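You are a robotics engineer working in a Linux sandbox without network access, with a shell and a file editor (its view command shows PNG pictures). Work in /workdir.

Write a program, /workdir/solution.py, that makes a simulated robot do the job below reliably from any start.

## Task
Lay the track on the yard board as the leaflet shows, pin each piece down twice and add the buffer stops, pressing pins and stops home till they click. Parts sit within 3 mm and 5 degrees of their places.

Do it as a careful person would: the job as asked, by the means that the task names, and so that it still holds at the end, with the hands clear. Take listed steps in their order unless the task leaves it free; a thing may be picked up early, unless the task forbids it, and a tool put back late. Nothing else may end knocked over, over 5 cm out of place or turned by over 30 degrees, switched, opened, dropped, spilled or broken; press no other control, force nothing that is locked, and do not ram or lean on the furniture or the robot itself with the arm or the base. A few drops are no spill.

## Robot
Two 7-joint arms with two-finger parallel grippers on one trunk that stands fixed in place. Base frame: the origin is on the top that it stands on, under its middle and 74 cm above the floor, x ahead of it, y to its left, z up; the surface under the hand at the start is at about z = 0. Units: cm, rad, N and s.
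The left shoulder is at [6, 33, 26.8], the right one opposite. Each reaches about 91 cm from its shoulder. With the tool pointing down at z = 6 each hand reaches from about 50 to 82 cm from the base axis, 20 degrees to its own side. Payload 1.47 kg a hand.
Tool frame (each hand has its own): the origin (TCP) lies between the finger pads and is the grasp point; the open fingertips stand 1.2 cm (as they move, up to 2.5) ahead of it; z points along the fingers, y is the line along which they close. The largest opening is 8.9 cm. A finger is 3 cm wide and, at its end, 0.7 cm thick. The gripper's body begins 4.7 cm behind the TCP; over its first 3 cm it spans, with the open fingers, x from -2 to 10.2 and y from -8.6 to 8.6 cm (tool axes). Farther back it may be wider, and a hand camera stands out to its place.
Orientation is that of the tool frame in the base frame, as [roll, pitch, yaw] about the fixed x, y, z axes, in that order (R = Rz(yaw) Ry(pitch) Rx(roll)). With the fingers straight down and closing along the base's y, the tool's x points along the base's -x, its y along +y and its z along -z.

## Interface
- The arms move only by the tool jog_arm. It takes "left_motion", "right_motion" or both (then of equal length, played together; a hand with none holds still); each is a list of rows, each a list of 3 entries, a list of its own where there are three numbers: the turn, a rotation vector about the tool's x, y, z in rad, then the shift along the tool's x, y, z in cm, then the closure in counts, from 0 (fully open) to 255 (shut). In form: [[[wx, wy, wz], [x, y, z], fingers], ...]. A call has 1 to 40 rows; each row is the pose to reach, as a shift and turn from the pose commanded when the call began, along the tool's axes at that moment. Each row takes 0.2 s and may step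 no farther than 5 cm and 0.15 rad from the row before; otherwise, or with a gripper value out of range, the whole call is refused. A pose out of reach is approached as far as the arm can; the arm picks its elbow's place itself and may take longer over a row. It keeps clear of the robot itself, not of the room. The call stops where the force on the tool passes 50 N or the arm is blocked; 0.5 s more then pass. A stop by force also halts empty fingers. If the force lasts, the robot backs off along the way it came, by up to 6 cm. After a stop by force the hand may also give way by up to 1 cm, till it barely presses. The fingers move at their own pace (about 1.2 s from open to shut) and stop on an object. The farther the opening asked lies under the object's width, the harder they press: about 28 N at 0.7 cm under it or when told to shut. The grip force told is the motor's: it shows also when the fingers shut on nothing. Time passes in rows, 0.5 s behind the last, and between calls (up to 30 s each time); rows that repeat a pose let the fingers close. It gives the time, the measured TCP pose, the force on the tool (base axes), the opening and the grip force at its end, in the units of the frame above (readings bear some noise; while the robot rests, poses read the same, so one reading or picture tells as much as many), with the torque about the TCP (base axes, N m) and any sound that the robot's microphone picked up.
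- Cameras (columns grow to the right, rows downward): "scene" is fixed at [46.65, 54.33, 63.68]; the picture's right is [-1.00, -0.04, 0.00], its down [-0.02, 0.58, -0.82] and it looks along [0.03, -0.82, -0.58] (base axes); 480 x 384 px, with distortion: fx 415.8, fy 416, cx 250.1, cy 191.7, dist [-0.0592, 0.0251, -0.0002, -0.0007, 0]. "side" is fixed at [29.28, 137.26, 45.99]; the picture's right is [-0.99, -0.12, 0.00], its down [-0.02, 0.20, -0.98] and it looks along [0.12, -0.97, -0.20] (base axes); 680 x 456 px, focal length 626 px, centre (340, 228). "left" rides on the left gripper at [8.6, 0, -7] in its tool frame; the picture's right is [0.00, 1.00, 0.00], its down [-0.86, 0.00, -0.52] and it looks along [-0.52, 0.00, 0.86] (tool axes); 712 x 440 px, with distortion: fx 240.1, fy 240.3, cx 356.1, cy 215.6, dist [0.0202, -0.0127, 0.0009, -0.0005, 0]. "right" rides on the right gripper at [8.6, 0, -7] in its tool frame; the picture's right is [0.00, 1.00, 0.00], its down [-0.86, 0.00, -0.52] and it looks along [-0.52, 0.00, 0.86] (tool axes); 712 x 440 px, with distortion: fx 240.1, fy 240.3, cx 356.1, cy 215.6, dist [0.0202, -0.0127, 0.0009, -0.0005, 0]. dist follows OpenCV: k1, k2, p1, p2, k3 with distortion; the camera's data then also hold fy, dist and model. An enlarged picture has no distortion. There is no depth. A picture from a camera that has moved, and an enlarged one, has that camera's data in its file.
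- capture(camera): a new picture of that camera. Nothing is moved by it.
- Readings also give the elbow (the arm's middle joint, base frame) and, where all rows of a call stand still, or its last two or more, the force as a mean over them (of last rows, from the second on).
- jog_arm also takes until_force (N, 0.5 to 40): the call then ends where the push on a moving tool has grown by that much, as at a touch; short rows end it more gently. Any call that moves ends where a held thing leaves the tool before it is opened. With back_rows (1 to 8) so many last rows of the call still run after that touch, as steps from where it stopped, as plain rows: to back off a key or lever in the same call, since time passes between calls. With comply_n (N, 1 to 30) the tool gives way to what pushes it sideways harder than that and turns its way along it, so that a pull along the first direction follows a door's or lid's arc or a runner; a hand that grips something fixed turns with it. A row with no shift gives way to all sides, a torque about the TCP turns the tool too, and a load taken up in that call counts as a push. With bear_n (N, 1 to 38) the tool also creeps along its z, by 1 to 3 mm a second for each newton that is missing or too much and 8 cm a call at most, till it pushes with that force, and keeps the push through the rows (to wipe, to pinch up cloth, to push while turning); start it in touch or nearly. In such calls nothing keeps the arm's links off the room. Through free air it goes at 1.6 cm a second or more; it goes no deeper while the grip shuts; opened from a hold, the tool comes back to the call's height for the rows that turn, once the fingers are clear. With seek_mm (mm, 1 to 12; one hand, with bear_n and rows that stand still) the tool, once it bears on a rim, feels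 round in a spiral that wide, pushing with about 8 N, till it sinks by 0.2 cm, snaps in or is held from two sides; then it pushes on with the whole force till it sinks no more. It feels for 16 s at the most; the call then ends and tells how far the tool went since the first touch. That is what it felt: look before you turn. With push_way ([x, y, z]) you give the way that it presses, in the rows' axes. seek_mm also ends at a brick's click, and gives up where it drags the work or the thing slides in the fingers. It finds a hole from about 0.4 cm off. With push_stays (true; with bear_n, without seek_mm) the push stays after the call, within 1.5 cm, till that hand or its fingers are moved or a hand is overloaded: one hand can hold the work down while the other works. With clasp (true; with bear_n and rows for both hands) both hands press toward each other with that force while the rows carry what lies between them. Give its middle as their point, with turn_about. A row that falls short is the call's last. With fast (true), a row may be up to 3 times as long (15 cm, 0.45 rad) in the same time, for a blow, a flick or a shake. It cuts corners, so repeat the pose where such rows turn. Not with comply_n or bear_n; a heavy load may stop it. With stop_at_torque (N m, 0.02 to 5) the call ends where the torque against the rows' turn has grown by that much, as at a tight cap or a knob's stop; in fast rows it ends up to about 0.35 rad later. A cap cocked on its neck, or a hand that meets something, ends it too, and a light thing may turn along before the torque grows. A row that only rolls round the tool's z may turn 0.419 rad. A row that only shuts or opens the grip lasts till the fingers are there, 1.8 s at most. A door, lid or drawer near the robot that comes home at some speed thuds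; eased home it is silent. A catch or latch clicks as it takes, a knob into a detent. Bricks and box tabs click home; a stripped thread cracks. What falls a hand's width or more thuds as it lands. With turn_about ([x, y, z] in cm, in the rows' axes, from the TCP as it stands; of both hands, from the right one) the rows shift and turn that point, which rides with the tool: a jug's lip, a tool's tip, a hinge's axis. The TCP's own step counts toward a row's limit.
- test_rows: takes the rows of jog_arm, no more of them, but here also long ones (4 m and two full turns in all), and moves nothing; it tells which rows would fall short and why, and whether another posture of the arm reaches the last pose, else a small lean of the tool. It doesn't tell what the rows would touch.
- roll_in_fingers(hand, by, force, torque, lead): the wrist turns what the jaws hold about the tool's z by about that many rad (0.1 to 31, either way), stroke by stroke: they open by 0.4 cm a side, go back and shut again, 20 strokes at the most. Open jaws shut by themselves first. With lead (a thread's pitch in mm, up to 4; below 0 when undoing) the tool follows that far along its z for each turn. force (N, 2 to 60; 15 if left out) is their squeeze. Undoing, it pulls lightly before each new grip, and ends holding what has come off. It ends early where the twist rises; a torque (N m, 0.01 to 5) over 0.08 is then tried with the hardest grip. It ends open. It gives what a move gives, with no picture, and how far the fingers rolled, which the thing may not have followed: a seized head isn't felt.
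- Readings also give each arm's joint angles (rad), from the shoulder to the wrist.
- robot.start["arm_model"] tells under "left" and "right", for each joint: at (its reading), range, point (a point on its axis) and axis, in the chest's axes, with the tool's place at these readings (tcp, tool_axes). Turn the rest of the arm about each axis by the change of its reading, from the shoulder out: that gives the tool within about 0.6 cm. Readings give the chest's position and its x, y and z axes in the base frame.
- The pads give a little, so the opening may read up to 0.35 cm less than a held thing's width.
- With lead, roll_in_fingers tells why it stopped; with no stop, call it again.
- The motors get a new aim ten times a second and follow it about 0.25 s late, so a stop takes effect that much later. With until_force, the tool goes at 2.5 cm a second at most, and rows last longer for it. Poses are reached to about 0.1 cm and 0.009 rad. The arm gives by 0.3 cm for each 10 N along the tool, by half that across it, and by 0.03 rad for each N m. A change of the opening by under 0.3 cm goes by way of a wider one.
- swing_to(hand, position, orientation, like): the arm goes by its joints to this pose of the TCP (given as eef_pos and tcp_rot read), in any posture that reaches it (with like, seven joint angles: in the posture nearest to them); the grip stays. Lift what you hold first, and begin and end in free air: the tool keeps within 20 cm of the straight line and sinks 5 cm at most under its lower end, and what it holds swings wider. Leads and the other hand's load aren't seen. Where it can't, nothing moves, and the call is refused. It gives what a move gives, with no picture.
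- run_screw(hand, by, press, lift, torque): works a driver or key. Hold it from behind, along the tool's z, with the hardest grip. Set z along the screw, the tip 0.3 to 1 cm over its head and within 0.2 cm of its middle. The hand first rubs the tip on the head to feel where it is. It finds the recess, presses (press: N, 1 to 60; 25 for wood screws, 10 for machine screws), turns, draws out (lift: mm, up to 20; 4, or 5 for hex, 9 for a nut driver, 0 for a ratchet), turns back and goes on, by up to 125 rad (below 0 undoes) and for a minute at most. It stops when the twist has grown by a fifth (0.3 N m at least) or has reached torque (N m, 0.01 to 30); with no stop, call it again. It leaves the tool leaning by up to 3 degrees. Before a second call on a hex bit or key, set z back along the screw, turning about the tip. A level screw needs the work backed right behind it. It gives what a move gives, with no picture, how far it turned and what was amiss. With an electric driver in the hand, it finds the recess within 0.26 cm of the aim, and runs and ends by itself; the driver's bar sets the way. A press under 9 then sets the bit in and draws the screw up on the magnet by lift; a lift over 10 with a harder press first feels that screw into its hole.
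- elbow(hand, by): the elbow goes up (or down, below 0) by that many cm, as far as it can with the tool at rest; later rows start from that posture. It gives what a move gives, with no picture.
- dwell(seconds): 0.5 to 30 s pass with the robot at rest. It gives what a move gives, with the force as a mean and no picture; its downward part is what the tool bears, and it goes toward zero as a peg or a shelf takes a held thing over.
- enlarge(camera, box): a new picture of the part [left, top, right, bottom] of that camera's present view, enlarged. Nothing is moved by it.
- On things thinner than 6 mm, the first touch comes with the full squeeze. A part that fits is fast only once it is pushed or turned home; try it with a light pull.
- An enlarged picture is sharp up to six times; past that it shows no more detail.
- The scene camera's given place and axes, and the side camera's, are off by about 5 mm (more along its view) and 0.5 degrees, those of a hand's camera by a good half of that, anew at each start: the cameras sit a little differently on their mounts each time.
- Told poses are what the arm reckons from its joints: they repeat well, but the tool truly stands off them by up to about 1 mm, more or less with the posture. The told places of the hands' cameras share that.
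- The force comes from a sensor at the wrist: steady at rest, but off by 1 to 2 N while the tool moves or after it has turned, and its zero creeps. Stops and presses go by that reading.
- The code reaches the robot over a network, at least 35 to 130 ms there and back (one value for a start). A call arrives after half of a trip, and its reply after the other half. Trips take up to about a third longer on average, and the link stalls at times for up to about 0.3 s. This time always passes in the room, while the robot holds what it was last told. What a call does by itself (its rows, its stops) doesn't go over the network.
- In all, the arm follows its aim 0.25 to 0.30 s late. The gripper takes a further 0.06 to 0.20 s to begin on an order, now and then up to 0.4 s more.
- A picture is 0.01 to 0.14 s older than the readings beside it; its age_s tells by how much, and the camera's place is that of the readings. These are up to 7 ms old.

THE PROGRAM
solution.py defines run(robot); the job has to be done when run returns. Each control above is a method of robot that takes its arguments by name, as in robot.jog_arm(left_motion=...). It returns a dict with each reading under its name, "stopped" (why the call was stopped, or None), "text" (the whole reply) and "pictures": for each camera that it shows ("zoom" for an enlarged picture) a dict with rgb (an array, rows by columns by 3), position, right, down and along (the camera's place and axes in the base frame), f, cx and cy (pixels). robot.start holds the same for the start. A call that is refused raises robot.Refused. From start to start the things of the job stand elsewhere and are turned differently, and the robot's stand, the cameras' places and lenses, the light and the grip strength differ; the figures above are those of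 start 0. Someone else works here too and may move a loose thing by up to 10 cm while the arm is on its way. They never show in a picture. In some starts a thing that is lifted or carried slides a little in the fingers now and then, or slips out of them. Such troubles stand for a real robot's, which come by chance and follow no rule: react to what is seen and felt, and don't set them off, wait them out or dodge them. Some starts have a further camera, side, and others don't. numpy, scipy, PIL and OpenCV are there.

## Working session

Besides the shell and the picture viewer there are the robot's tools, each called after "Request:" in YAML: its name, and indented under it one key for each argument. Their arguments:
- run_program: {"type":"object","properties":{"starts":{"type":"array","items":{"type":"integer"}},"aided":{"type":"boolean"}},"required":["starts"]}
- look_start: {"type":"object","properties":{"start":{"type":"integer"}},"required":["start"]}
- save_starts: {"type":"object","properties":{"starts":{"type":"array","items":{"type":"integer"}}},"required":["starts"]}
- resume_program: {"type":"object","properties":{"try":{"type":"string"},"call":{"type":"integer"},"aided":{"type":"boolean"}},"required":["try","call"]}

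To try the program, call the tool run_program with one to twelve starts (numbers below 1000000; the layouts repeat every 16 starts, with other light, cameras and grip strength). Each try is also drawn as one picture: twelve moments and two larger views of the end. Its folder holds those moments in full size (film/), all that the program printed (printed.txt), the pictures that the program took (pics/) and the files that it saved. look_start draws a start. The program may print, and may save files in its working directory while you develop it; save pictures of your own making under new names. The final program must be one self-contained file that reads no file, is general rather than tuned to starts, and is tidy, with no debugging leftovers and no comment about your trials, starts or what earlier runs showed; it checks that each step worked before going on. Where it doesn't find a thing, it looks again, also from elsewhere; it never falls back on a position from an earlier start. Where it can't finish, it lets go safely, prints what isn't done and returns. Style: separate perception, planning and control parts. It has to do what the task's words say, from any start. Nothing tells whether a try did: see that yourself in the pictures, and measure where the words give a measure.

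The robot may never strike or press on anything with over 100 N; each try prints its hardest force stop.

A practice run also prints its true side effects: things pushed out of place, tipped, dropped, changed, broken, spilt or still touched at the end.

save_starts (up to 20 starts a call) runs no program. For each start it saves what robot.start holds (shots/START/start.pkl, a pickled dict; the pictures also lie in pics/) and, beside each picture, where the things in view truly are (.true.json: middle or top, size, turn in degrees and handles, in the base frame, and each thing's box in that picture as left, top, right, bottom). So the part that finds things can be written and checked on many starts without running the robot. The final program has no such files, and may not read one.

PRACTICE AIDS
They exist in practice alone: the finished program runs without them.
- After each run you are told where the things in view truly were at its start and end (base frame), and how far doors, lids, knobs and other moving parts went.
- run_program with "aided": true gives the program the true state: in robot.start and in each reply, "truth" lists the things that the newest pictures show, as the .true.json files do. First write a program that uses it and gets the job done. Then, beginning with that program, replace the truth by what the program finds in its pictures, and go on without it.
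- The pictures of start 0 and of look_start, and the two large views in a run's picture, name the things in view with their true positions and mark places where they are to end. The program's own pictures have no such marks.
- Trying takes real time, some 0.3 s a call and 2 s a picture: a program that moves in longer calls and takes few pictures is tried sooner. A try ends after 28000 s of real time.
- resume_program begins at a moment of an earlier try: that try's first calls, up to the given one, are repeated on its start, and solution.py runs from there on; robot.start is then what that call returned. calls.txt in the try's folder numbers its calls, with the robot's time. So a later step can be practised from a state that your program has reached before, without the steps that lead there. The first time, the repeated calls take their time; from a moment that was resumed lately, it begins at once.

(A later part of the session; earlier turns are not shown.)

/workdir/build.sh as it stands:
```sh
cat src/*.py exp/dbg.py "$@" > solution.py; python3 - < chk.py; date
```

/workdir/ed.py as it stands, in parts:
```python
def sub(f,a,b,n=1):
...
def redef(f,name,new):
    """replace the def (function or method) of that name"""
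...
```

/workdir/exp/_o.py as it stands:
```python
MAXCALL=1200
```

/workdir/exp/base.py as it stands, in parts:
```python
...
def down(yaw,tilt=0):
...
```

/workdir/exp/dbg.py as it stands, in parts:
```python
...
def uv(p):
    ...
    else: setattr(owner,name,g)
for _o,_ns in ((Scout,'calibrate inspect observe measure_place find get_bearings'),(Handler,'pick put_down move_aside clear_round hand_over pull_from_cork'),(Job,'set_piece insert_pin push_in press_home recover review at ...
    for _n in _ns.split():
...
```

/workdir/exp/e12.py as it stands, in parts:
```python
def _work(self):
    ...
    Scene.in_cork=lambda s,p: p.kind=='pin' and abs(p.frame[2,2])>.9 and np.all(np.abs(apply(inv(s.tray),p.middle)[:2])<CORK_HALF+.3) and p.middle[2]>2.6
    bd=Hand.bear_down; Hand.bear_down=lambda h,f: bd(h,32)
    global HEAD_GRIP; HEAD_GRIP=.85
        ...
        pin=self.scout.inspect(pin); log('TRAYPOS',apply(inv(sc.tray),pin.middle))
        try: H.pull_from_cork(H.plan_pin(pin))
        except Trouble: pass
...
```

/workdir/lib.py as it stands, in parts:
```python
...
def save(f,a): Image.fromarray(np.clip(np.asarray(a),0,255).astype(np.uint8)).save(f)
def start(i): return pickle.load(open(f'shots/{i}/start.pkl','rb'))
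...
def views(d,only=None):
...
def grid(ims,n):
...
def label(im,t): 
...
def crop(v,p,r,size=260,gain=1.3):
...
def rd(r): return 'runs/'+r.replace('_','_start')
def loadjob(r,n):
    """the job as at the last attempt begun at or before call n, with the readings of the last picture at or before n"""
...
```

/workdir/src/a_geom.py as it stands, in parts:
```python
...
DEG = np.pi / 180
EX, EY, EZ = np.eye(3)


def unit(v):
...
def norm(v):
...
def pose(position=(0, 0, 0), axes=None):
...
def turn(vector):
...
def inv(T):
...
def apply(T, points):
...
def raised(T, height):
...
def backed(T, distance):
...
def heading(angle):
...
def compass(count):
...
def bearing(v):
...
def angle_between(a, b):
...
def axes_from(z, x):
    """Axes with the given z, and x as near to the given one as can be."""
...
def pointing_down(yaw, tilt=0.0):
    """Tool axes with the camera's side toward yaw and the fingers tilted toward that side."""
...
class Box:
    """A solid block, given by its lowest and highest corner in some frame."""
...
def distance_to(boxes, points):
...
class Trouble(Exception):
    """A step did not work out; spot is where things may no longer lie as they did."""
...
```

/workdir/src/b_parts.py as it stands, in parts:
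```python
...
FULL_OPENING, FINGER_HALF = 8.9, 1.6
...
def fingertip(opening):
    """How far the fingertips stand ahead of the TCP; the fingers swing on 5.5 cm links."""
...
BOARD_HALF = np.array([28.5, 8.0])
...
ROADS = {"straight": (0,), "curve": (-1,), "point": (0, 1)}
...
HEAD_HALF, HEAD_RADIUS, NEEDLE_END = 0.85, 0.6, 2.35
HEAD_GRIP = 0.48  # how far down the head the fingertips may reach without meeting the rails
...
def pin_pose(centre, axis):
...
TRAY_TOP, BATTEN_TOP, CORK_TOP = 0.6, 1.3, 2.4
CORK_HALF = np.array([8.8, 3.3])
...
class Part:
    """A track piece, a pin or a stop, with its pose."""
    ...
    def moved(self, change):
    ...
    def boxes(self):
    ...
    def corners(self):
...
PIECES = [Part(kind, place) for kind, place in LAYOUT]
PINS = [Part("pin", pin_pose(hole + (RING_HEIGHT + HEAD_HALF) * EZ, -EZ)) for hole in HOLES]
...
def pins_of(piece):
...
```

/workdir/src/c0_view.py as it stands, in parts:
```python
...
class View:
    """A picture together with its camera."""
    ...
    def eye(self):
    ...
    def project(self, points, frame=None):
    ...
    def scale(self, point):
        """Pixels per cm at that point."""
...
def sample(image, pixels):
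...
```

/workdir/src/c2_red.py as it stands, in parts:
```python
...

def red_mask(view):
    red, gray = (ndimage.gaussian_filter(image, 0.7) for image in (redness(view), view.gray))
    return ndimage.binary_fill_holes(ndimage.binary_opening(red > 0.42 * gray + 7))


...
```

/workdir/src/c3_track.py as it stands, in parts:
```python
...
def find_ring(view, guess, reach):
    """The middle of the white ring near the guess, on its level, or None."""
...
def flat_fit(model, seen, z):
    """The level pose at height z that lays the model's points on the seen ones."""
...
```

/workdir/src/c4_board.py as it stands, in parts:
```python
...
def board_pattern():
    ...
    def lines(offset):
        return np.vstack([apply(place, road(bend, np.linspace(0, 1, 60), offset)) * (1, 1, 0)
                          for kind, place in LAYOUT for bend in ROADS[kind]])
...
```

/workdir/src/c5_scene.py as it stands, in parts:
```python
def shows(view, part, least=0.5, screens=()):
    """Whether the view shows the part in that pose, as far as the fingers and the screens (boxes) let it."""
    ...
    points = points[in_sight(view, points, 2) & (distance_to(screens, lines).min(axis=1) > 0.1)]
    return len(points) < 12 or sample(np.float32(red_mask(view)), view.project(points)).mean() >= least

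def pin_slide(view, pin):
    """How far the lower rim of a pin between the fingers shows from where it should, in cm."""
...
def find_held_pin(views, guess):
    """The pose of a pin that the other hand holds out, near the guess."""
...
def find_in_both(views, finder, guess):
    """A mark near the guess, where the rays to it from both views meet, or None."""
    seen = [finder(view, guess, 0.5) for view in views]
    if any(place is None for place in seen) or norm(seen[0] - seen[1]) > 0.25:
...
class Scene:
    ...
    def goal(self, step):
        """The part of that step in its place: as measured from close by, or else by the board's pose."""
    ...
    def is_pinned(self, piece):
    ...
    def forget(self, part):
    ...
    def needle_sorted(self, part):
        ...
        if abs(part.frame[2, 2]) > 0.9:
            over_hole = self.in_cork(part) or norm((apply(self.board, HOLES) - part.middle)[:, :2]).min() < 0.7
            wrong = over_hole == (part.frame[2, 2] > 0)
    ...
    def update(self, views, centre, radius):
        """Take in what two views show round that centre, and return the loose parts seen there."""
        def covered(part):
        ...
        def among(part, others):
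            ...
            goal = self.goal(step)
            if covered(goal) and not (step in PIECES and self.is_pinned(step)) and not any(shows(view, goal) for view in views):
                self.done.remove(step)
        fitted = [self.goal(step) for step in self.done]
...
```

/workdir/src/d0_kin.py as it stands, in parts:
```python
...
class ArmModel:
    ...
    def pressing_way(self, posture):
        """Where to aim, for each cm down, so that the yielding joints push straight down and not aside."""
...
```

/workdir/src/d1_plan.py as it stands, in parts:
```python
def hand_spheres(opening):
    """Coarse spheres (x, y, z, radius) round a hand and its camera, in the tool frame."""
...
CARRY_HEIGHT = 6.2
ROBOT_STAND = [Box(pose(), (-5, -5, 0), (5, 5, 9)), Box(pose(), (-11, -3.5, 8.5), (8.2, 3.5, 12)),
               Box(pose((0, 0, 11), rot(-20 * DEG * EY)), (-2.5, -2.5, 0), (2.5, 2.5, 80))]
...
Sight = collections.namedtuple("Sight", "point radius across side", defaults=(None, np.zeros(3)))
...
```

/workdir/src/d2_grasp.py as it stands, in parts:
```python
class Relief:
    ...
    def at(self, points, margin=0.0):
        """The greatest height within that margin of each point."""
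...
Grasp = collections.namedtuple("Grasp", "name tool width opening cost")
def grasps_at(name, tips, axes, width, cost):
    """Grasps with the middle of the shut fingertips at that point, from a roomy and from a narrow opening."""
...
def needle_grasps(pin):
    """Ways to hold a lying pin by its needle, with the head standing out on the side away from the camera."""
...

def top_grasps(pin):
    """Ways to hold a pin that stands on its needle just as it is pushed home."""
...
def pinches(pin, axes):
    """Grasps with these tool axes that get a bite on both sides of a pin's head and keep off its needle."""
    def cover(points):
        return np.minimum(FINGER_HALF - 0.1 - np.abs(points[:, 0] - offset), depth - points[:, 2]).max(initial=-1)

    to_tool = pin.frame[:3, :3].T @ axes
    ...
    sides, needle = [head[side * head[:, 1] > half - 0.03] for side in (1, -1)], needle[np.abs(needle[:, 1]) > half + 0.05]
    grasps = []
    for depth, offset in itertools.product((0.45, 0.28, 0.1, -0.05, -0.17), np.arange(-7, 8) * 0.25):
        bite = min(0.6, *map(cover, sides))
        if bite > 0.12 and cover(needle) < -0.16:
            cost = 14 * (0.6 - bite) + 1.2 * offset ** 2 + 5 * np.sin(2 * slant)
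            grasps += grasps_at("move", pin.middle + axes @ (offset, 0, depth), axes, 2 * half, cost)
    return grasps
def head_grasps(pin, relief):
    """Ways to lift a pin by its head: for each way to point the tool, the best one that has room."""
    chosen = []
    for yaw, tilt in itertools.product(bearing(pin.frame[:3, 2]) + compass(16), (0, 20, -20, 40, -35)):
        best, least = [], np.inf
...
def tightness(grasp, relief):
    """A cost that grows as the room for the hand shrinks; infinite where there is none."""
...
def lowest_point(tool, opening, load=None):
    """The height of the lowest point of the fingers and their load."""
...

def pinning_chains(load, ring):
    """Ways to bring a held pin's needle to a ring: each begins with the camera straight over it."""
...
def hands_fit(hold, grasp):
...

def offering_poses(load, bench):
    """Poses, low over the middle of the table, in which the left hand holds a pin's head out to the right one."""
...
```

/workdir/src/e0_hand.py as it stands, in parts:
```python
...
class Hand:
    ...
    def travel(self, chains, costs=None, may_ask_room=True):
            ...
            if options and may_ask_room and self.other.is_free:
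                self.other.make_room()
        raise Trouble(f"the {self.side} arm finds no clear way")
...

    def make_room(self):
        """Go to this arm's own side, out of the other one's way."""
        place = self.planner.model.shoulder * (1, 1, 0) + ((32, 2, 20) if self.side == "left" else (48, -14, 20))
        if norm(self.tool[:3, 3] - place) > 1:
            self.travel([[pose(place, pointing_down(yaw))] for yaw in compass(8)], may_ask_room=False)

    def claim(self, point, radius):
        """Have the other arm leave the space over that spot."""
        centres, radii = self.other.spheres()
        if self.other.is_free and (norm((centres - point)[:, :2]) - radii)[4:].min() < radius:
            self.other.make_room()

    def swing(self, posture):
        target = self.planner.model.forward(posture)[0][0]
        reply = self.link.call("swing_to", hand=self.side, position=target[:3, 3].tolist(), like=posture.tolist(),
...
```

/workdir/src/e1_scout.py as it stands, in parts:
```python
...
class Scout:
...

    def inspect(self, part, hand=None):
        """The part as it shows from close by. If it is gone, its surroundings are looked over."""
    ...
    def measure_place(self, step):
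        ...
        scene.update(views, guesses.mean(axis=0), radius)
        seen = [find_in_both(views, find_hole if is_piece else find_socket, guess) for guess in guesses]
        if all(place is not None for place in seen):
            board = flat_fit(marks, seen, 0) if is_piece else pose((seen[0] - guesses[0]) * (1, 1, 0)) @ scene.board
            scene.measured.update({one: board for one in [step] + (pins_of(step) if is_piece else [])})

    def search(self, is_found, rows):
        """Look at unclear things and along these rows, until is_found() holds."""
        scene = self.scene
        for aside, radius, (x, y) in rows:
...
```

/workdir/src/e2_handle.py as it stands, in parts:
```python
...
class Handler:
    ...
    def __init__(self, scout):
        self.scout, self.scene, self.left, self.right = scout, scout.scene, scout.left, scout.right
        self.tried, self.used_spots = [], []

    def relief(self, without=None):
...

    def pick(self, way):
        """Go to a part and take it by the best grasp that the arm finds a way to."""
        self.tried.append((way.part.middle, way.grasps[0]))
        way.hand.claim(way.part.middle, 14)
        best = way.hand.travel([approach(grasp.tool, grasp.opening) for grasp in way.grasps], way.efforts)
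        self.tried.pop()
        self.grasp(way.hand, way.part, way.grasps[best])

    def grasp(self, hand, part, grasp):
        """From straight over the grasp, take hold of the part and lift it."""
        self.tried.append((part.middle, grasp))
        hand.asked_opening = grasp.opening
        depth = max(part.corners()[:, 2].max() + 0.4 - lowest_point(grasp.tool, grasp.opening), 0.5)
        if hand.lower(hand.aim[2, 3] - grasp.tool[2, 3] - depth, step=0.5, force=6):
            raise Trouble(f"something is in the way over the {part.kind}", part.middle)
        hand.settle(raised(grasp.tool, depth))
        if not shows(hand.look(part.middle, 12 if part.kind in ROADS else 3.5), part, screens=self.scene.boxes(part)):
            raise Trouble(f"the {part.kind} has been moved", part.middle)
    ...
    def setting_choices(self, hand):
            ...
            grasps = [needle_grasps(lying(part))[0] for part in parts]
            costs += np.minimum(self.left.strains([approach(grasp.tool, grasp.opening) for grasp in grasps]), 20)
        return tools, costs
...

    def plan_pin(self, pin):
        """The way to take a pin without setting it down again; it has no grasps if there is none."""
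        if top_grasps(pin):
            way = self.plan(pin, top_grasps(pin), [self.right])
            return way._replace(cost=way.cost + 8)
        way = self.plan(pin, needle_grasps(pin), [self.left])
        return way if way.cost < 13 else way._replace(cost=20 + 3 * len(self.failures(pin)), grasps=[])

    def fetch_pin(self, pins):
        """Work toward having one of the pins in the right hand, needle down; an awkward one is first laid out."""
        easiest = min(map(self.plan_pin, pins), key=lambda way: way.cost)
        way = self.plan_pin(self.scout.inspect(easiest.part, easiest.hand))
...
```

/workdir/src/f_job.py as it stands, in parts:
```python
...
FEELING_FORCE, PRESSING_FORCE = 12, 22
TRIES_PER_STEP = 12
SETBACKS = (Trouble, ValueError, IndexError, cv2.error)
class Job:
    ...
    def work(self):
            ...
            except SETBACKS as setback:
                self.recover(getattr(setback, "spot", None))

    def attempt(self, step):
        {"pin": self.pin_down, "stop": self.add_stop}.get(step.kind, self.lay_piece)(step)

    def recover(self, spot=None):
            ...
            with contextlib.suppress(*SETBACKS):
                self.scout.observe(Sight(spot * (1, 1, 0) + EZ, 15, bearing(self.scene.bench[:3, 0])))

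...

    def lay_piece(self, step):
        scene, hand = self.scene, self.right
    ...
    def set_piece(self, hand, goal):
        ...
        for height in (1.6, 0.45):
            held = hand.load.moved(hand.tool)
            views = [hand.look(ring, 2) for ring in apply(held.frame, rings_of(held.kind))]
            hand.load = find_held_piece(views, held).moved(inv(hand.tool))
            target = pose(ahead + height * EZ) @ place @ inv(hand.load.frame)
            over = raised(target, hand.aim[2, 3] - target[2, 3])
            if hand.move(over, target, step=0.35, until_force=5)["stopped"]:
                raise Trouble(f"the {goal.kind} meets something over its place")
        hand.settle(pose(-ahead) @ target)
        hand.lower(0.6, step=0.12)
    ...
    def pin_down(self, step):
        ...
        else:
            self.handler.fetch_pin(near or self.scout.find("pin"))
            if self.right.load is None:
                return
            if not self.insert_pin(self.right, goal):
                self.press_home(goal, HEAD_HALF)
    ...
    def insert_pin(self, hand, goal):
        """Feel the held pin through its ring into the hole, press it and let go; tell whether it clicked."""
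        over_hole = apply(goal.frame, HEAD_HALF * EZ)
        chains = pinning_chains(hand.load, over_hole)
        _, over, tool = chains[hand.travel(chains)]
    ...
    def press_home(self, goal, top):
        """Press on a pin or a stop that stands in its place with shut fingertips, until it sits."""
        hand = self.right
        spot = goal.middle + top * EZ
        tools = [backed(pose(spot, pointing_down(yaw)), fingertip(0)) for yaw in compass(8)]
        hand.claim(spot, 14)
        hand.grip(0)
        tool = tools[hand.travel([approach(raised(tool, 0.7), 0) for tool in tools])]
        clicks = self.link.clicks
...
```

View /workdir/v/a.png

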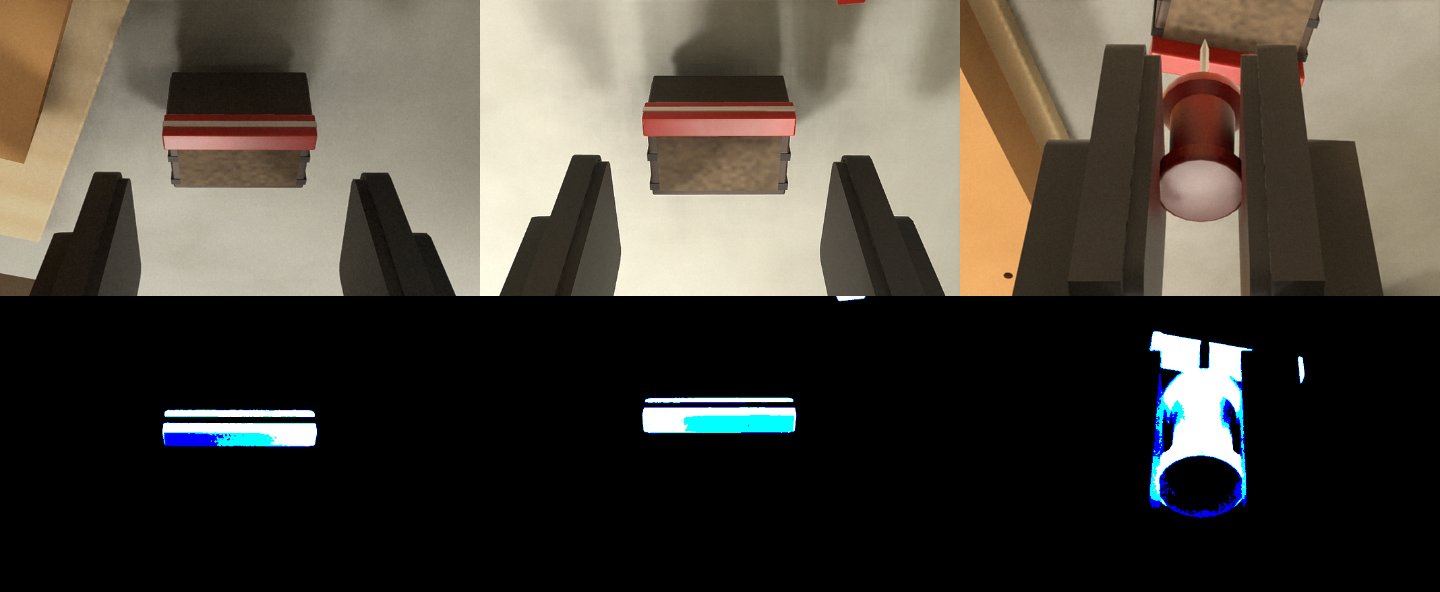

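```bash
cd /workdir && cp -r src src_bak_ctx5 && python3 - <<'E'
from ed import *
# D
sub('c2','def red_mask(view):','def red_mask(view, least=0.42):')
sub('c2','red > 0.42 * gray + 7','red > least * gray + 7')
sub('c5','sample(np.float32(red_mask(view)), view.project(points)).mean() >= least','sample(np.float32(red_mask(view, 0.12)), view.project(points)).mean() >= least')
# B, I
redef('c5','in_cork','''
    def follow(self, expected, seen):
        """The loose board creeps as it is pressed: move it as little as brings a mark on it to where that was seen."""
        arm, error = (expected - self.board[:3, 3]) * LEVEL, (seen - expected) * LEVEL
        spin = np.cross(arm, error) / (arm @ arm + BOARD_HALF @ BOARD_HALF / 3)
        change = pose(expected + error) @ turn(spin) @ pose(-expected)
        self.board = change @ self.board
        self.measured = {step: change @ board for step, board in self.measured.items()}

    def in_cork(self, part):
        if self.tray is None or part.kind != "pin" or abs(part.frame[2, 2]) < 0.9:
            return False
        return part.middle[2] > CORK_TOP and np.all(np.abs(apply(inv(self.tray), part.middle)[:2]) < CORK_HALF + 0.3)
''')
sub('a_geom','EX, EY, EZ = np.eye(3)\n','EX, EY, EZ = np.eye(3)\nLEVEL = EX + EY\n')
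sub('c5','[:, :2]).min() < 0.7','[:, :2]).min() < 1')
sub('c5','''            if covered(goal) and not (step in PIECES and self.is_pinned(step)) and not any(shows(view, goal) for view in views):
                self.done.remove(step)''','''            is_fast = self.is_pinned(step) if step in PIECES else among(goal, seen)
            if covered(goal) and not is_fast and not any(shows(view, goal) for view in views):
                self.done.remove(step)''')
# A, G
sub('d2','''    grasps = []
    for depth, offset in itertools.product((0.45''','''    down, grasps = setting_way(Part("pin", pose(axes=to_tool.T))), []
    steepness = max(0, abs(down @ to_tool[2]) - 0.2)
    for depth, offset in itertools.product((0.45''')
sub('d2','''            cost = 14 * (0.6 - bite) + 1.2 * offset ** 2 + 5 * np.sin(2 * slant)
''','''            drop = max(0, down @ (offset, 0, depth) + np.abs(down) @ (FINGER_HALF, half + 0.7, 0) - (head @ down).max())
            cost = 14 * (0.6 - bite) + 1.2 * offset ** 2 + 5 * np.sin(2 * slant) + 6 * drop + 8 * steepness
''')
sub('d2','''    """Grasps with these tool axes that get a bite on both sides of a pin's head and keep off its needle."""''','''    """Grasps with these tool axes that get a bite on both sides of a pin's head and keep off its needle.

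    One costs the more, the higher and the steeper the pin would still be when it is let go over the table.
    """''')
sub('d2','(0, 20, -20, 40, -35)','(0, 20, -20, 40, -35, 55)')
redef('d2','top_grasps','''
def top_grasps(pin, depth=HEAD_GRIP):
    """Ways to hold a pin that stands on its needle, with the fingertips that far under the middle of its head."""
    axis = pin.frame[:3, 2]
    if axis[2] > -0.9:
        return []
    return [grasp for yaw in compass(12) for grasp in grasps_at(
        "top", pin.middle + depth * axis, axes_from(axis, heading(yaw)), 2 * HEAD_RADIUS, 0)]
''')
redef('d2','offering_poses','''
def offering_poses(load, bench, side):
    """Poses, low over the middle of the table, in which the hand of that side holds a pin's head out to the other."""
    poses, costs = [], []
    for along, aside, yaw in itertools.product((14, 20, 26, 32, 38, 44), (-6, -12), (0, 20, -20, 40, -40)):
        axes = pointing_down((yaw + (90 if side == "left" else -90)) * DEG, -41 * DEG)
        poses.append(pose(apply(bench, (along, aside, CARRY_HEIGHT + 2.4)) - axes @ load.middle, axes))
        costs.append(abs(along - 38) / 15 + abs(aside) / 20 + abs(yaw) / 60)
    return poses, costs
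''')
sub('d2','''def pinning_chains(''','''def way_inward(pin, bench, relief):
    """Offsets that take a pin from the table's edge, low over what lies there, before it is lifted higher."""
    if apply(inv(bench), pin.middle)[1] > -22:
        return []
    inward = 7 * bench[:3, 1]
    lift = (relief.at(pin.middle + np.outer(np.linspace(0, 1, 8), inward), 4.6).max() + 0.6) * EZ
    return [0.5 * EZ, lift, lift + inward]


def pinning_chains(''')
# H: make_room
redef('e0','make_room','''
    def make_room(self):
        """Get out of the other arm's way; if that one shuts this one in, it goes to its own side first."""
        try:
            self.go_aside()
        except Trouble:
            self.other.go_aside()
            self.go_aside()

    def go_aside(self):
        place = self.planner.model.shoulder * LEVEL + ((32, 2, 20) if self.side == "left" else (48, -14, 20))
        if norm(self.tool[:3, 3] - place) > 1:
            self.travel([[pose(place, pointing_down(yaw))] for yaw in compass(8)], may_ask_room=False)
''')
redef('e0','bear_down','''
    def bear_down(self):
        """From a touch, aim so much deeper that the yielding arm keeps pressing with some 20 N."""
        self.shift(0.9 * self.planner.model.pressing_way(self.posture), step=0.25)
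''')
sub('e1','''        seen = [find_in_both(views, find_hole if is_piece else find_socket, guess) for guess in guesses]
        if all(place is not None for place in seen):
            board = flat_fit(marks, seen, 0) if is_piece else pose((seen[0] - guesses[0]) * (1, 1, 0)) @ scene.board
            scene.measured.update({one: board for one in [step] + (pins_of(step) if is_piece else [])})
''','''        seen = [find_in_both(views, find_hole if is_piece else find_socket, guess) for guess in guesses]
        if any(place is None for place in seen):
            return
        if is_piece:
            scene.measured.update(dict.fromkeys([step] + pins_of(step), flat_fit(marks, seen, 0)))
        else:
            scene.follow(guesses[0], seen[0])
''')
sub('c5','finder(view, guess, 0.5)','finder(view, guess, 0.8)')
# handler
sub('e2','''        self.tried, self.used_spots = [], []
''','''        self.pinning_hand = self.right
        self.tried, self.used_spots = [], []
''')
redef('e2','pick','''
    def pick(self, way):
        """Go to a part, take it by the best grasp that the arm finds a way to, and lift it."""
        hand, part = way.hand, way.part
        self.tried.append((part.middle, way.grasps[0]))
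        hand.claim(part.middle, 14)
        grasp = way.grasps[hand.travel([approach(grasp.tool, grasp.opening) for grasp in way.grasps], way.efforts)]
        self.tried.pop()
        self.reach(hand, part, grasp)
        hand.take(part, grasp)
        self.scene.forget(part)
        inward = way_inward(part, self.scene.bench, self.relief()) if part.kind == "pin" else []
        if inward:
            hand.shift(*inward, step=1.6)
        hand.rise()
        self.tried = [(place, tried) for place, tried in self.tried if norm(place - part.middle) >= 1.5]
''')
redef('e2','grasp','''
    def reach(self, hand, part, grasp):
        """From straight over the grasp, bring the open fingers down round the part."""
        is_first_try = not self.failures(part)
        self.tried.append((part.middle, grasp))
        hand.asked_opening = grasp.opening
        depth = max(part.corners()[:, 2].max() + 0.4 - lowest_point(grasp.tool, grasp.opening), 0.5)
        if hand.lower(hand.aim[2, 3] - grasp.tool[2, 3] - depth, step=0.5, force=6):
            raise Trouble(f"something is in the way over the {part.kind}", part.middle)
        hand.settle(raised(grasp.tool, depth))
        view = hand.look(part.middle, 12 if part.kind in ROADS else 3.5)
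        if not shows(view, part, 0.5 if is_first_try else 0.15, self.scene.boxes(part)):
            raise Trouble(f"the {part.kind} has been moved", part.middle)
        if hand.lower(depth):
            hand.shift(0.06 * EZ)
            if hand.tool[2, 3] > grasp.tool[2, 3] + 0.35:
                raise Trouble(f"the fingers do not get down round the {part.kind}", part.middle)
''')
sub('e2','self.left.strains([approach(grasp.tool, grasp.opening) for grasp in grasps]), 20)','self.pinning_hand.other.strains([approach(one.tool, one.opening) for one in grasps]), 20)')
redef('e2','plan_pin','''
    def plan_pin(self, pin):
        """The way to take a pin without setting it down again; it has no grasps if there is none."""
        if self.scene.in_cork(pin):
            return Way(26 + 3 * len(self.failures(pin)), pin, self.right, [], [])
        if top_grasps(pin):
            way = self.plan(pin, top_grasps(pin), [self.pinning_hand])
        else:
            way = self.plan(pin, needle_grasps(pin), [self.pinning_hand.other])
        return way if way.cost < 13 else way._replace(cost=20 + 3 * len(self.failures(pin)), grasps=[])
''')
redef('e2','fetch_pin','''
    def fetch_pin(self, pins, hand):
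        """Work toward having one of the pins in that hand, needle down; an awkward one is first laid out."""
        self.pinning_hand = hand
        easiest = min(map(self.plan_pin, pins), key=lambda way: way.cost)
        way = self.plan_pin(self.scout.inspect(easiest.part, easiest.hand))
        if self.scene.in_cork(way.part):
            self.pull_from_cork(way.part)
        elif not way.grasps:
            self.move_aside(way.part)
        else:
            self.pick(way)
            if way.hand is not hand:
                self.hand_over(way.hand, hand)
''')
redef('e2','hand_over','''
    def hand_over(self, giver, taker):
        """Pass the pin that one hand holds by its needle to the other, which takes it by its head."""
        offers, costs = offering_poses(giver.load, self.scene.bench, giver.side)
        taker.asked_opening = 2 * HEAD_RADIUS + 1.6
        costs = costs + taker.strains([taking_poses(offer @ giver.load.frame, offer) for offer in offers])
        giver.travel([[offer] for offer in offers], costs)
        pin = giver.load.moved(giver.tool)
        poses = taking_poses(pin.frame, giver.tool)
        taker.travel([poses])
        first_view = taker.look(pin.middle, 3)
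        taker.move(poses[1], step=4.5)
        pin = find_held_pin([first_view, taker.look(pin.middle, 3)], pin)
        way_in, tool = taking_poses(pin.frame, giver.tool)[2:]
        try:
            taker.settle(backed(way_in, 2), way_in)
            if taker.shift(tool[:3, 3] - way_in[:3, 3], step=0.35, until_force=4)["stopped"]:
                raise Trouble(f"the {taker.side} hand meets something as it takes the pin")
            taker.take(pin, Grasp("top", tool, 2 * HEAD_RADIUS, taker.asked_opening, 0))
            giver.let_go(1.8)
        finally:
            taker.move(backed(taker.aim, 5), step=1.5)
        giver.make_room()
''')
redef('e2','pull_from_cork','''
    def pull_from_cork(self, pin):
        """Draw a pin out of the cork with the right hand while the left one holds the tray down, and lay it out."""
        left, right = self.left, self.right
        way = self.plan(pin, top_grasps(pin, min(pin.middle[2] - CORK_TOP - 0.15, 2.0)), [right])
        holds, costs = holding_poses(self.scene, self.relief(), pin)
        self.tried.append((pin.middle, None))
        if not way.grasps or not holds:
            return self.clear_round(pin, 8)
        chains = [[backed(raised(hold, 2), 7), raised(hold, 2), hold] for hold in holds]
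        clashes = np.array([[0 if hands_fit(hold, grasp) else np.inf for hold in holds] for grasp in way.grasps])
        left.make_room()
        left.grip(0)
        right.grip(way.grasps[0].opening)
        best = right.travel([approach(grasp.tool, grasp.opening) for grasp in way.grasps],
                            way.efforts + (clashes + costs + left.strains(chains)).min(axis=1))
        chain = chains[left.travel(chains, costs + clashes[best], may_ask_room=False)]
        try:
            left.move(chain[1], step=1.5)
            if not left.lower(2.6) or left.tool[2, 3] > chain[2][2, 3] + 0.5:
                raise Trouble("the left hand does not find the tray", pin.middle)
            left.bear_down()
            self.reach(right, pin, way.grasps[best])
            self.tug(right, pin, way.grasps[best])
        finally:
            left.move(chain[1], chain[0], step=1.5)
        left.make_room()
        self.put_down(right)
        self.scout.survey(self.scene.tray[:3, 3])

    def tug(self, hand, pin, grasp):
        """Pull at a pin that sticks, in short strokes because it slides in the fingers, until it comes free."""
        for _ in range(10):
            slack, low = hand.force[2], hand.aim
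            hand.take(pin, grasp)
            hand.shift(1.6 * EZ, step=0.3, wait=2)
            if hand.force[2] > slack - 2.5:
                if not hand.shift(1.2 * EZ, step=0.3, until_force=5)["stopped"]:
                    self.scene.forget(pin)
                    return hand.rise()
            hand.let_go()
            hand.move(low, step=0.6, until_force=6)
        raise Trouble("the pin does not come out of the cork", pin.middle)
''')
sub('e1','''    def inspect(self''','''    def survey(self, spot):
        """Look over the table round that spot."""
        self.observe(Sight(spot * LEVEL + EZ, 15, bearing(self.scene.bench[:3, 0])))

    def inspect(self''')
sub('f_job','''                self.scout.observe(Sight(spot * (1, 1, 0) + EZ, 15, bearing(self.scene.bench[:3, 0])))''','''                self.scout.survey(spot)''')
sub('f_job','''                self.recover(getattr(setback, "spot", None))
''','''                self.recover(getattr(setback, "spot", None))
                if self.tries[step] % 4 == 0:
                    self.stand_clear()
''')
sub('f_job','TRIES_PER_STEP = 12','TRIES_PER_STEP = 16')
sub('f_job','''            self.handler.fetch_pin(near or self.scout.find("pin"))
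            if self.right.load is None:
                return
            if not self.insert_pin(self.right, goal):''','''            held = Part("pin", pose((fingertip(2 * HEAD_RADIUS) - HEAD_GRIP) * EZ))
            hand = self.hand_for(pinning_chains(held, apply(goal.frame, HEAD_HALF * EZ)))
            self.handler.fetch_pin(near or self.scout.find("pin"), hand)
            if hand.is_free:
                return
            if not self.insert_pin(hand, goal):''')
sub('f_job','''    def lay_piece(self''','''    def hand_for(self, chains):
        """The right hand, unless the left one follows one of these chains of poses far more easily."""
        return self.left if self.left.strains(chains, 1.2).min() + 5 < self.right.strains(chains, 1.2).min() else self.right

    def lay_piece(self''')
sub('f_job','''        held = hand.load.moved(hand.tool)
        if abs(pin_slide(hand.look(held.middle, 2), held.frame)) > 0.2:
            raise Trouble("the pin has slid in the fingers")
        ring = find_ring(hand.look(over_hole, 1.6), over_hole, 0.45)
        if ring is None:
            raise Trouble("the ring is not over its hole", over_hole)
        way = [pose(ring - over_hole) @ over]
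''','''        may_have_slid = shows_slid()
        ring = find_ring(hand.look(over_hole, 1.6), over_hole, 0.6)
        if ring is None:
            raise Trouble("the ring is not over its hole", over_hole)
        self.scene.follow(over_hole, (over_hole + ring) / 2)
        way = [pose(ring - over_hole) @ over]
        if may_have_slid:
            hand.move(way.pop())
            if shows_slid():
                raise Trouble("the pin has slid in the fingers")
''')
sub('f_job','''        over_hole = apply(goal.frame, HEAD_HALF * EZ)
        chains''','''        def shows_slid():
            held = hand.load.moved(hand.tool)
            return abs(pin_slide(hand.look(held.middle, 2), held.frame)) > 0.2

        over_hole = apply(goal.frame, HEAD_HALF * EZ)
        chains''')
sub('f_job','''        hand = self.right
        spot = goal.middle + top * EZ
        tools = [backed(pose(spot, pointing_down(yaw)), fingertip(0)) for yaw in compass(8)]
''','''        spot = goal.middle + top * EZ
        tools = [backed(pose(spot, pointing_down(yaw)), fingertip(0)) for yaw in compass(8)]
        chains = [approach(raised(tool, 0.7), 0) for tool in tools]
        hand = self.hand_for(chains)
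''')
sub('f_job','tools[hand.travel([approach(raised(tool, 0.7), 0) for tool in tools])]','tools[hand.travel(chains)]')
E
sed -i 's/\* (1, 1, 0)/* LEVEL/g' src/*.py
python3 - <<'E'
from lib import *
seen=set()
for d in sorted(glob.glob('runs/02[1-7]_*'),reverse=True):
    s=int(d.split('start')[1]); 
    if s%16 in seen or not glob.glob(d+'/s0*.pkl'): continue
    try: J=loadjob(d[5:].replace('_start','_'),70)
    except Exception as e: continue
    seen.add(s%16)
    held = Part("pin", pose((fingertip(2 * HEAD_RADIUS) - HEAD_GRIP) * EZ))
    ch=[pinning_chains(held,apply(J.scene.goal(p).frame,HEAD_HALF*EZ)) for p in PINS]
    print(s%16,np.array([J.right.strains(c,1.2).min() for c in ch]).round(1),np.array([J.left.strains(c,1.2).min() for c in ch]).round(1))
E
```

```text
14 [0.1 0.1 0.1 0.1 0.2 0.8 0.1 0.2 0.2 2.3] [inf inf inf inf inf 0.2 inf inf inf 0.2]
13 [0.1 0.1 0.1 0.1 0.2 0.4 0.1 0.2 1.  3.1] [inf inf inf 0.3 0.1 0.1 inf 2.1 0.1 0.1]
12 [0.1 0.1 0.1 0.1 0.2 0.9 0.1 0.2 0.2 2.4] [inf inf inf inf inf 0.2 inf inf inf 0.2]
11 [0.1 0.1 0.1 0.1 0.2 0.8 0.1 0.2 0.2 2.4] [inf inf inf inf inf 0.1 inf inf inf 0.1]
10 [0.1 0.1 0.2 0.6 1.2 1.8 0.2 2.1 2.9 inf] [inf inf inf 0.3 0.2 0.2 inf 0.3 0.4 0.3]
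9 [0.1 0.1 0.1 0.2 0.2 0.8 0.1 0.2 0.2 2.3] [inf inf inf inf inf 0.2 inf inf inf 0.2]
8 [0.1 0.1 0.1 0.2 0.2 0.4 0.2 0.2 1.  3. ] [inf inf inf 0.5 0.3 0.3 inf 2.4 0.3 0.3]
6 [0.1 0.1 0.1 0.2 0.3 0.4 0.1 0.3 1.  2.9] [inf inf inf 0.5 0.3 0.3 inf 2.5 0.3 0.3]
5 [0.1 0.1 0.1 0.1 0.2 0.8 0.1 0.2 0.2 2.3] [inf inf inf inf inf 0.1 inf inf inf 0.1]
4 [0.1 0.1 0.1 0.1 0.2 0.4 0.1 0.2 1.  3.1] [inf inf inf 0.4 0.1 0.1 inf 2.4 0.1 0.1]
3 [0.1 0.1 0.1 0.1 0.2 0.4 0.1 0.2 1.  3.1] [inf inf inf 0.5 0.2 0.1 inf 2.3 0.3 0.2]
0 [0.1 0.1 0.1 0.1 0.2 0.8 0.1 0.2 0.2 2.4] [inf inf inf inf inf 0.2 inf inf inf 0.2]
15 [2.9 0.7 0.2 0.1 0.1 0.2 0.2 0.1 0.1 0.2] [0.2 inf inf inf inf inf inf inf inf inf]
1 [0.1 0.1 0.2 0.5 1.1 1.7 0.1 2.  2.8 5.6] [inf inf inf 0.3 0.3 0.3 inf 0.3 0.3 0.3]
2 [0.2 0.1 0.1 0.1 0.2 1.  0.1 0.3 0.3 2.4] [inf inf inf inf inf 0.2 inf inf inf 0.2]
```

```bash
cd /workdir && sed -i 's/1.2).min() + 5 </1.2).min() + 4 </' src/f_job.py && python3 - <<'E'
from lib import *
import time
def rep(J,p):
    t=time.time(); H=J.handler; w=H.plan(p,head_grasps(p,H.relief(p)),[J.left,J.right])
    if not w.grasps: print(J.uv(p.middle),'NONE'); return
    g=w.grasps[0]; load=p.moved(inv(g.tool)); down=setting_way(load)
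    print(J.uv(p.middle).round(1),'az%.1f'%p.frame[2,2],w.hand.side,'cost %.1f'%w.cost,'tilt %.0f'%(angle_between(g.tool[:3,2],-EZ)/DEG),'off',(load.middle-fingertip(g.width)*EZ).round(2),'ax',load.frame[:3,2].round(1),'resid %.0f'%(np.arcsin(down@load.frame[:3,2])/DEG),'%.1fs'%(time.time()-t))
for r,n in (('027_48',600),('027_62',400),('027_52',100),('027_53',100),('027_56',100)):
    J=loadjob(r,n); print(r)
    for p in J.scene.loose:
        if p.kind=='pin' and not J.handler.plan_pin(p).grasps and not J.scene.in_cork(p): rep(J,p)
E
sed -i "s/pick put_down move_aside clear_round hand_over pull_from_cork/pick put_down move_aside clear_round hand_over pull_from_cork tug/" exp/dbg.py; sh build.sh exp/_o.py
```

```text
027_48
[12.2 -9.7  0.9] az1.0 right cost 4.6 tilt 0 off [-0.75  0.   -0.1 ] ax [ 0.  0. -1.] resid -40 1.2s
027_62
[  9.6 -26.4   1.1] az1.0 right cost 2.9 tilt 20 off [-0.5   0.    0.05] ax [-0.3  0.  -0.9] resid -20 0.8s
[ 2.2 -9.7  0.6] az-0.0 right cost 4.4 tilt 0 off [-0.5   0.    0.17] ax [-0. -1.  0.] resid 0 0.4s
[ 20.6 -12.8   1.2] az-0.0 left cost 6.2 tilt 0 off [-0.75  0.   -0.45] ax [-0.7  0.7  0. ] resid 0 0.5s
[16.2 -9.3  0.6] az-0.0 right cost 15.2 tilt 0 off [-1.25  0.    0.05] ax [-0.4 -0.9  0. ] resid 0 0.5s
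[ 27.7 -25.5   0.8] az-0.3 right cost 5.5 tilt 0 off [-0.25  0.   -0.1 ] ax [0.9 0.  0.3] resid 0 0.7s
027_52
[ 24.2 -26.4   0.9] az1.0 right cost 3.0 tilt 20 off [-0.5  -0.    0.05] ax [-0.3  0.  -0.9] resid -20 0.7s
[45.736  1.736  0.627] NONE
[ 42.1 -16.9   0.6] az0.0 right cost 5.0 tilt 0 off [-1.5   0.   -0.45] ax [-1.  0.  0.] resid 0 0.4s
[ 35.5 -26.3   0.6] az-0.0 left cost 4.6 tilt 0 off [-1.   -0.    0.17] ax [-0. -1.  0.] resid 0 0.7s
[ 39.2 -28.1   0.6] az-0.1 left cost 4.5 tilt 0 off [ 0.25  0.   -0.45] ax [-1.   0.   0.1] resid -0 0.7s
[  4.8 -23.6   1.2] az0.0 right cost 3.4 tilt 0 off [0.   0.   0.17] ax [ 0. -1.  0.] resid 0 0.9s
027_53
[ 19.8 -10.1   0.6] az-0.0 left cost 6.2 tilt 20 off [ 0.25  0.   -0.1 ] ax [-0.9 -0.   0.3] resid 0 0.8s
[14.2 -9.3  0.6] az0.0 right cost 6.3 tilt 0 off [-1.25  0.    0.17] ax [-0.  1.  0.] resid 0 0.9s
[ 33.8 -19.9   1.3] az-0.2 left cost 15.5 tilt 20 off [ 1.5  0.  -0.1] ax [-0.3  0.9  0.3] resid 0 0.7s
[  8.1 -12.5   1.2] az0.0 right cost 2.3 tilt 0 off [ 1.25  0.   -0.45] ax [ 1. -0.  0.] resid 0 0.9s
027_56
[42.8 -3.1  0.6] az-0.2 right cost 1.5 tilt 0 off [-0.25  0.   -0.45] ax [1.  0.  0.2] resid 0 0.8s
[44.4  2.4  0.6] az0.0 left cost 6.1 tilt 20 off [0.   0.   0.17] ax [ 0.  1. -0.] resid -0 0.8s
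[ 26.7 -27.2   0.6] az0.0 left cost 4.5 tilt 0 off [-0.25  0.   -0.45] ax [-1.  0.  0.] resid 0 1.0s
[ 26.783 -18.727   0.988] NONE
[  0.2 -18.6   0.6] az0.0 right cost 3.5 tilt 0 off [0.   0.   0.17] ax [ 0. -1.  0.] resid 0 0.5s
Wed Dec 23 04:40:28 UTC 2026
```

```bash
cd /workdir && sed -i 's/6 \* drop + 8 \* steepness/6 * drop + 12 * steepness/' src/d2_grasp.py && python3 - <<'E'
from lib import *
J=loadjob('027_52',359); H=J.handler
p=Part('pin',pin_pose(J.xy(45.9,1.8,.6),J.scene.bench[:3,:3]@heading(-83*DEG))); print(p.middle,p.frame[:3,2])
J.scene.forget(J.near(45.9,1.8)); R=H.relief()
for tilt in (40,48,55,62):
  for yaw in bearing(p.frame[:3,2])+compass(16):
    G=pinches(p,pointing_down(yaw,tilt*DEG))
    if not G: continue
    T=np.array([g.cost+tightness(g,R) for g in G]); k=np.argsort(T)[:30]; G=[G[i] for i in k]; T=T[k]
    ch=[approach(g.tool,g.opening) for g in G]
    s=np.minimum(J.left.strains(ch,2.6),J.right.strains(ch,2.6))
    if np.isfinite(s).any(): print(tilt,round(yaw/DEG)%360,T[0].round(1),s[0].round(1),(T+s).min().round(1),s.min().round(1))
import tr
for L in range(16):
    T=tr.truth(L); print(L,sorted([np.round(t['centre'][:2],0).tolist() for t in T if t['name']=='push pin' and norm(t['centre'][:2])<17]),end='; ')
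E
```

```text
[10.092 -0.018  0.6  ] [0.614 0.789 0.   ]
40 142 3.5 inf inf 1.9
48 142 3.9 inf inf 1.7
48 210 inf 2.3 inf 2.3
55 142 3.9 inf inf 1.7
55 187 inf inf inf 1.8
62 142 8.7 inf inf 1.9
62 187 inf 2.1 inf 2.1
0 []; 1 [[10.0, 1.0]]; 2 [[15.0, -6.0]]; 3 []; 4 [[11.0, 1.0]]; 5 []; 6 []; 7 [[16.0, 0.0]]; 8 [[11.0, -2.0], [16.0, 2.0]]; 9 [[13.0, -0.0]]; 10 [[13.0, -1.0], [16.0, -5.0]]; 11 []; 12 []; 13 []; 14 []; 15 []; 
```

```bash
cd /workdir && python3 - <<'E'
from lib import *
V=views(rd('027_52'),set(range(355,360))); J=loadjob('027_52',359)
def draw(v,im):
    im=np.ascontiguousarray(im.astype(np.uint8))
    for b in ROBOT_STAND[:2]:
        c=v.project(b.corners())
        for i in range(8):
            for j in (1,2,4):
                if not i&j: cv2.line(im,tuple(int(x) for x in c[i]),tuple(int(x) for x in c[i|j]),(0,255,0),1)
    return im
ims=[cv2.resize(v.rgb,(560,346)) for v in list(V.values())[-1:]]
S=start(4)
for cam in ('scene','side'):
    S=start(4) if cam in start(4)['pictures'] else start(0)
    v=View(S['pictures'][cam]); im,f=crop(v,np.array([5,0,9.]),16,460,1.2)
    for b in ROBOT_STAND:
        c=f(b.corners())//16
        for i in range(8):
            for j in (1,2,4):
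                if not i&j: cv2.line(im,tuple(int(x) for x in c[i]),tuple(int(x) for x in c[i|j]),(0,255,0),1)
    ims.append(im)
save('v/a.png',grid(ims,3))
E
```

```text
(no output)
```

View /workdir/v/a.png

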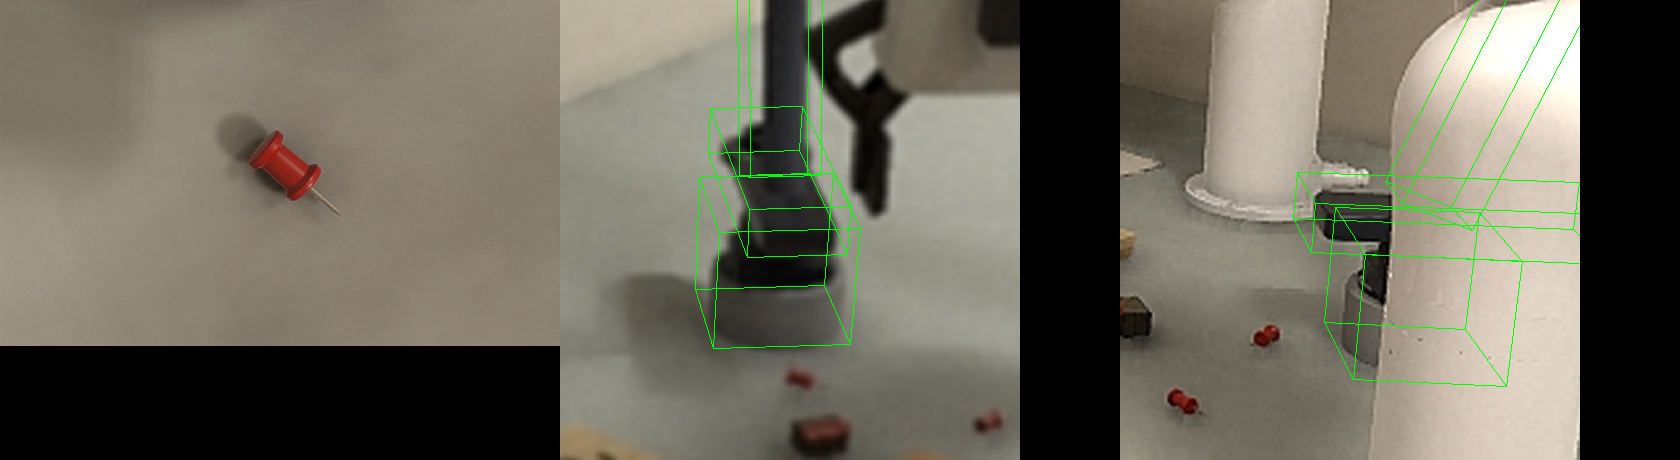

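```bash
cd /workdir && python3 - <<'E'
from lib import *
J=loadjob('027_52',359); H=J.handler
p=Part('pin',pin_pose(J.xy(45.9,1.8,.6),J.scene.bench[:3,:3]@heading(-83*DEG)))
J.scene.forget(J.near(45.9,1.8)); R=H.relief()
print([ (q.kind,q.middle.round(0)) for q in J.scene.loose if norm(q.middle-p.middle)<14])
sp=hand_spheres(2.6)
for tilt in (0,20,30,40,55,-20,-35):
  row=[]
  for yaw in bearing(p.frame[:3,2])+compass(16):
    tool=backed(pose(p.middle,pointing_down(yaw,tilt*DEG)),2.5)
    gap=min((distance_to(ROBOT_STAND,apply(t,sp[:,:3]))-sp[:,3]).min() for t in approach(tool,2.6))
    G=pinches(p,tool[:3,:3]); T=min([g.cost+tightness(g,R) for g in G],default=np.inf)
    a=[]
    for h in (J.left,J.right):
        room=h.planner.room; h.planner.room=room[3:]; a.append(np.isfinite(h.strains([approach(tool,2.6)],2.6)[0])); h.planner.room=room
    row.append('%4.1f%s%s%-2s'%(gap,'l' if a[0] else '.','r' if a[1] else '.','%.0f'%T if T<99 else '-'))
  print('%3d'%tilt,*row)
print('   ',*['%8d'%(round(y/DEG)%360) for y in bearing(p.frame[:3,2])+compass(16)])
E
```

```text
[('stop', array([20., -1.,  2.]))]
  0 -3.8lr0  -4.2lr4  -4.3lr6  -4.0lr12 -3.4lr3  -3.6lr12 -4.0lr6  -3.1lr4  -3.8lr0  -4.2lr4  -4.3lr6  -4.0lr12 -3.4lr3  -2.5lr12 -2.2lr6  -3.1lr4 
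 20 -5.3lr1  -4.5l.10 -3.4l.11 -2.0lr10 -1.6lr3  -1.6lr11 -1.6lr10 -1.6lr10 -1.5lr1  -3.0l.10 -4.1.r10 -5.3lr11 -5.3lr3  -5.3lr10 -5.3lr11 -5.3lr10
 30 -4.6lr3  -2.9l.-  -2.1lr12 -1.1lr-  -0.9lr3  -0.9lr-  -0.9lr12 -0.9lr-  -0.9lr3  -1.7lr-  -2.7lr12 -3.9lr-  -5.0lr3  -5.0lr-  -5.2lr12 -5.0lr- 
 40 -4.2..2  -3.1..-  -2.0lr15 -1.0lr10 -0.1lr4  -0.1lr-  -0.1lr15 -0.1lr-  -0.7lr2  -1.6lr-  -2.7.r15 -4.1lr-  -4.2lr4  -5.2lr10 -5.5lr15 -4.2lr- 
 55 -4.6..3  -2.5..-  -1.6..16 -0.8l.12  0.1lr4   1.0lr-   1.3lr-   0.5lr-  -0.4lr3  -1.3.r-  -2.1..16 -3.7.r13 -5.4lr4  -6.2lr12 -6.2lr16 -6.2l.- 
-20 -1.5lr1  -3.0lr10 -4.1.r10 -5.3lr11 -5.3lr3  -5.3lr10 -5.3lr11 -5.3lr10 -5.3..1  -4.5..10 -3.4l.11 -2.0lr10 -0.6lr3   0.1lr11  0.3lr10 -0.4lr10
-35 -0.7lr3  -1.6lr-  -2.7lr13 -3.6lr-  -4.5lr4  -4.9lr-  -5.7lr13 -4.5lr-  -4.0..3  -3.0..-  -2.1..13 -1.0lr-  -0.2lr4   0.5lr-   0.8lr-   0.1lr- 
          52       75       97      120      142      165      187      210      232      255      277      300      322      345        7       30
```

```bash
cd /workdir && python3 - <<'E'
from lib import *
ims=[]
P=np.array([6,0,10.])
B=[Box(pose(),(-10,-2.6,9.0),(7.3,2.6,11.0))]
for r in ('027_52','027_56','027_58','027_60','027_51'):
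    V=views(rd(r),set(range(1,45))|set(range(340,640,1)))
    c=[v for v in V.values() if v.holds(v.project(P+corners((-2,-3,-1),(2,3,1))),2).all() and (P-v.eye)@v.frame[:3,2]>3]
    c.sort(key=lambda v:-v.scale(P))
    for v in c[:2]:
        im,f=crop(v,P,7,330,2.2)
        for b in B:
            k=f(b.corners())//16
            for i in range(8):
                for j in (1,2,4):
                    if not i&j: cv2.line(im,tuple(int(x) for x in k[i]),tuple(int(x) for x in k[i|j]),(0,255,0),1)
        ims.append(label(im,'%s %d %s'%(r,v.n,v.eye.round(0))))
save('v/a.png',grid(ims[:8],4))
E
```

```text
(no output)
```

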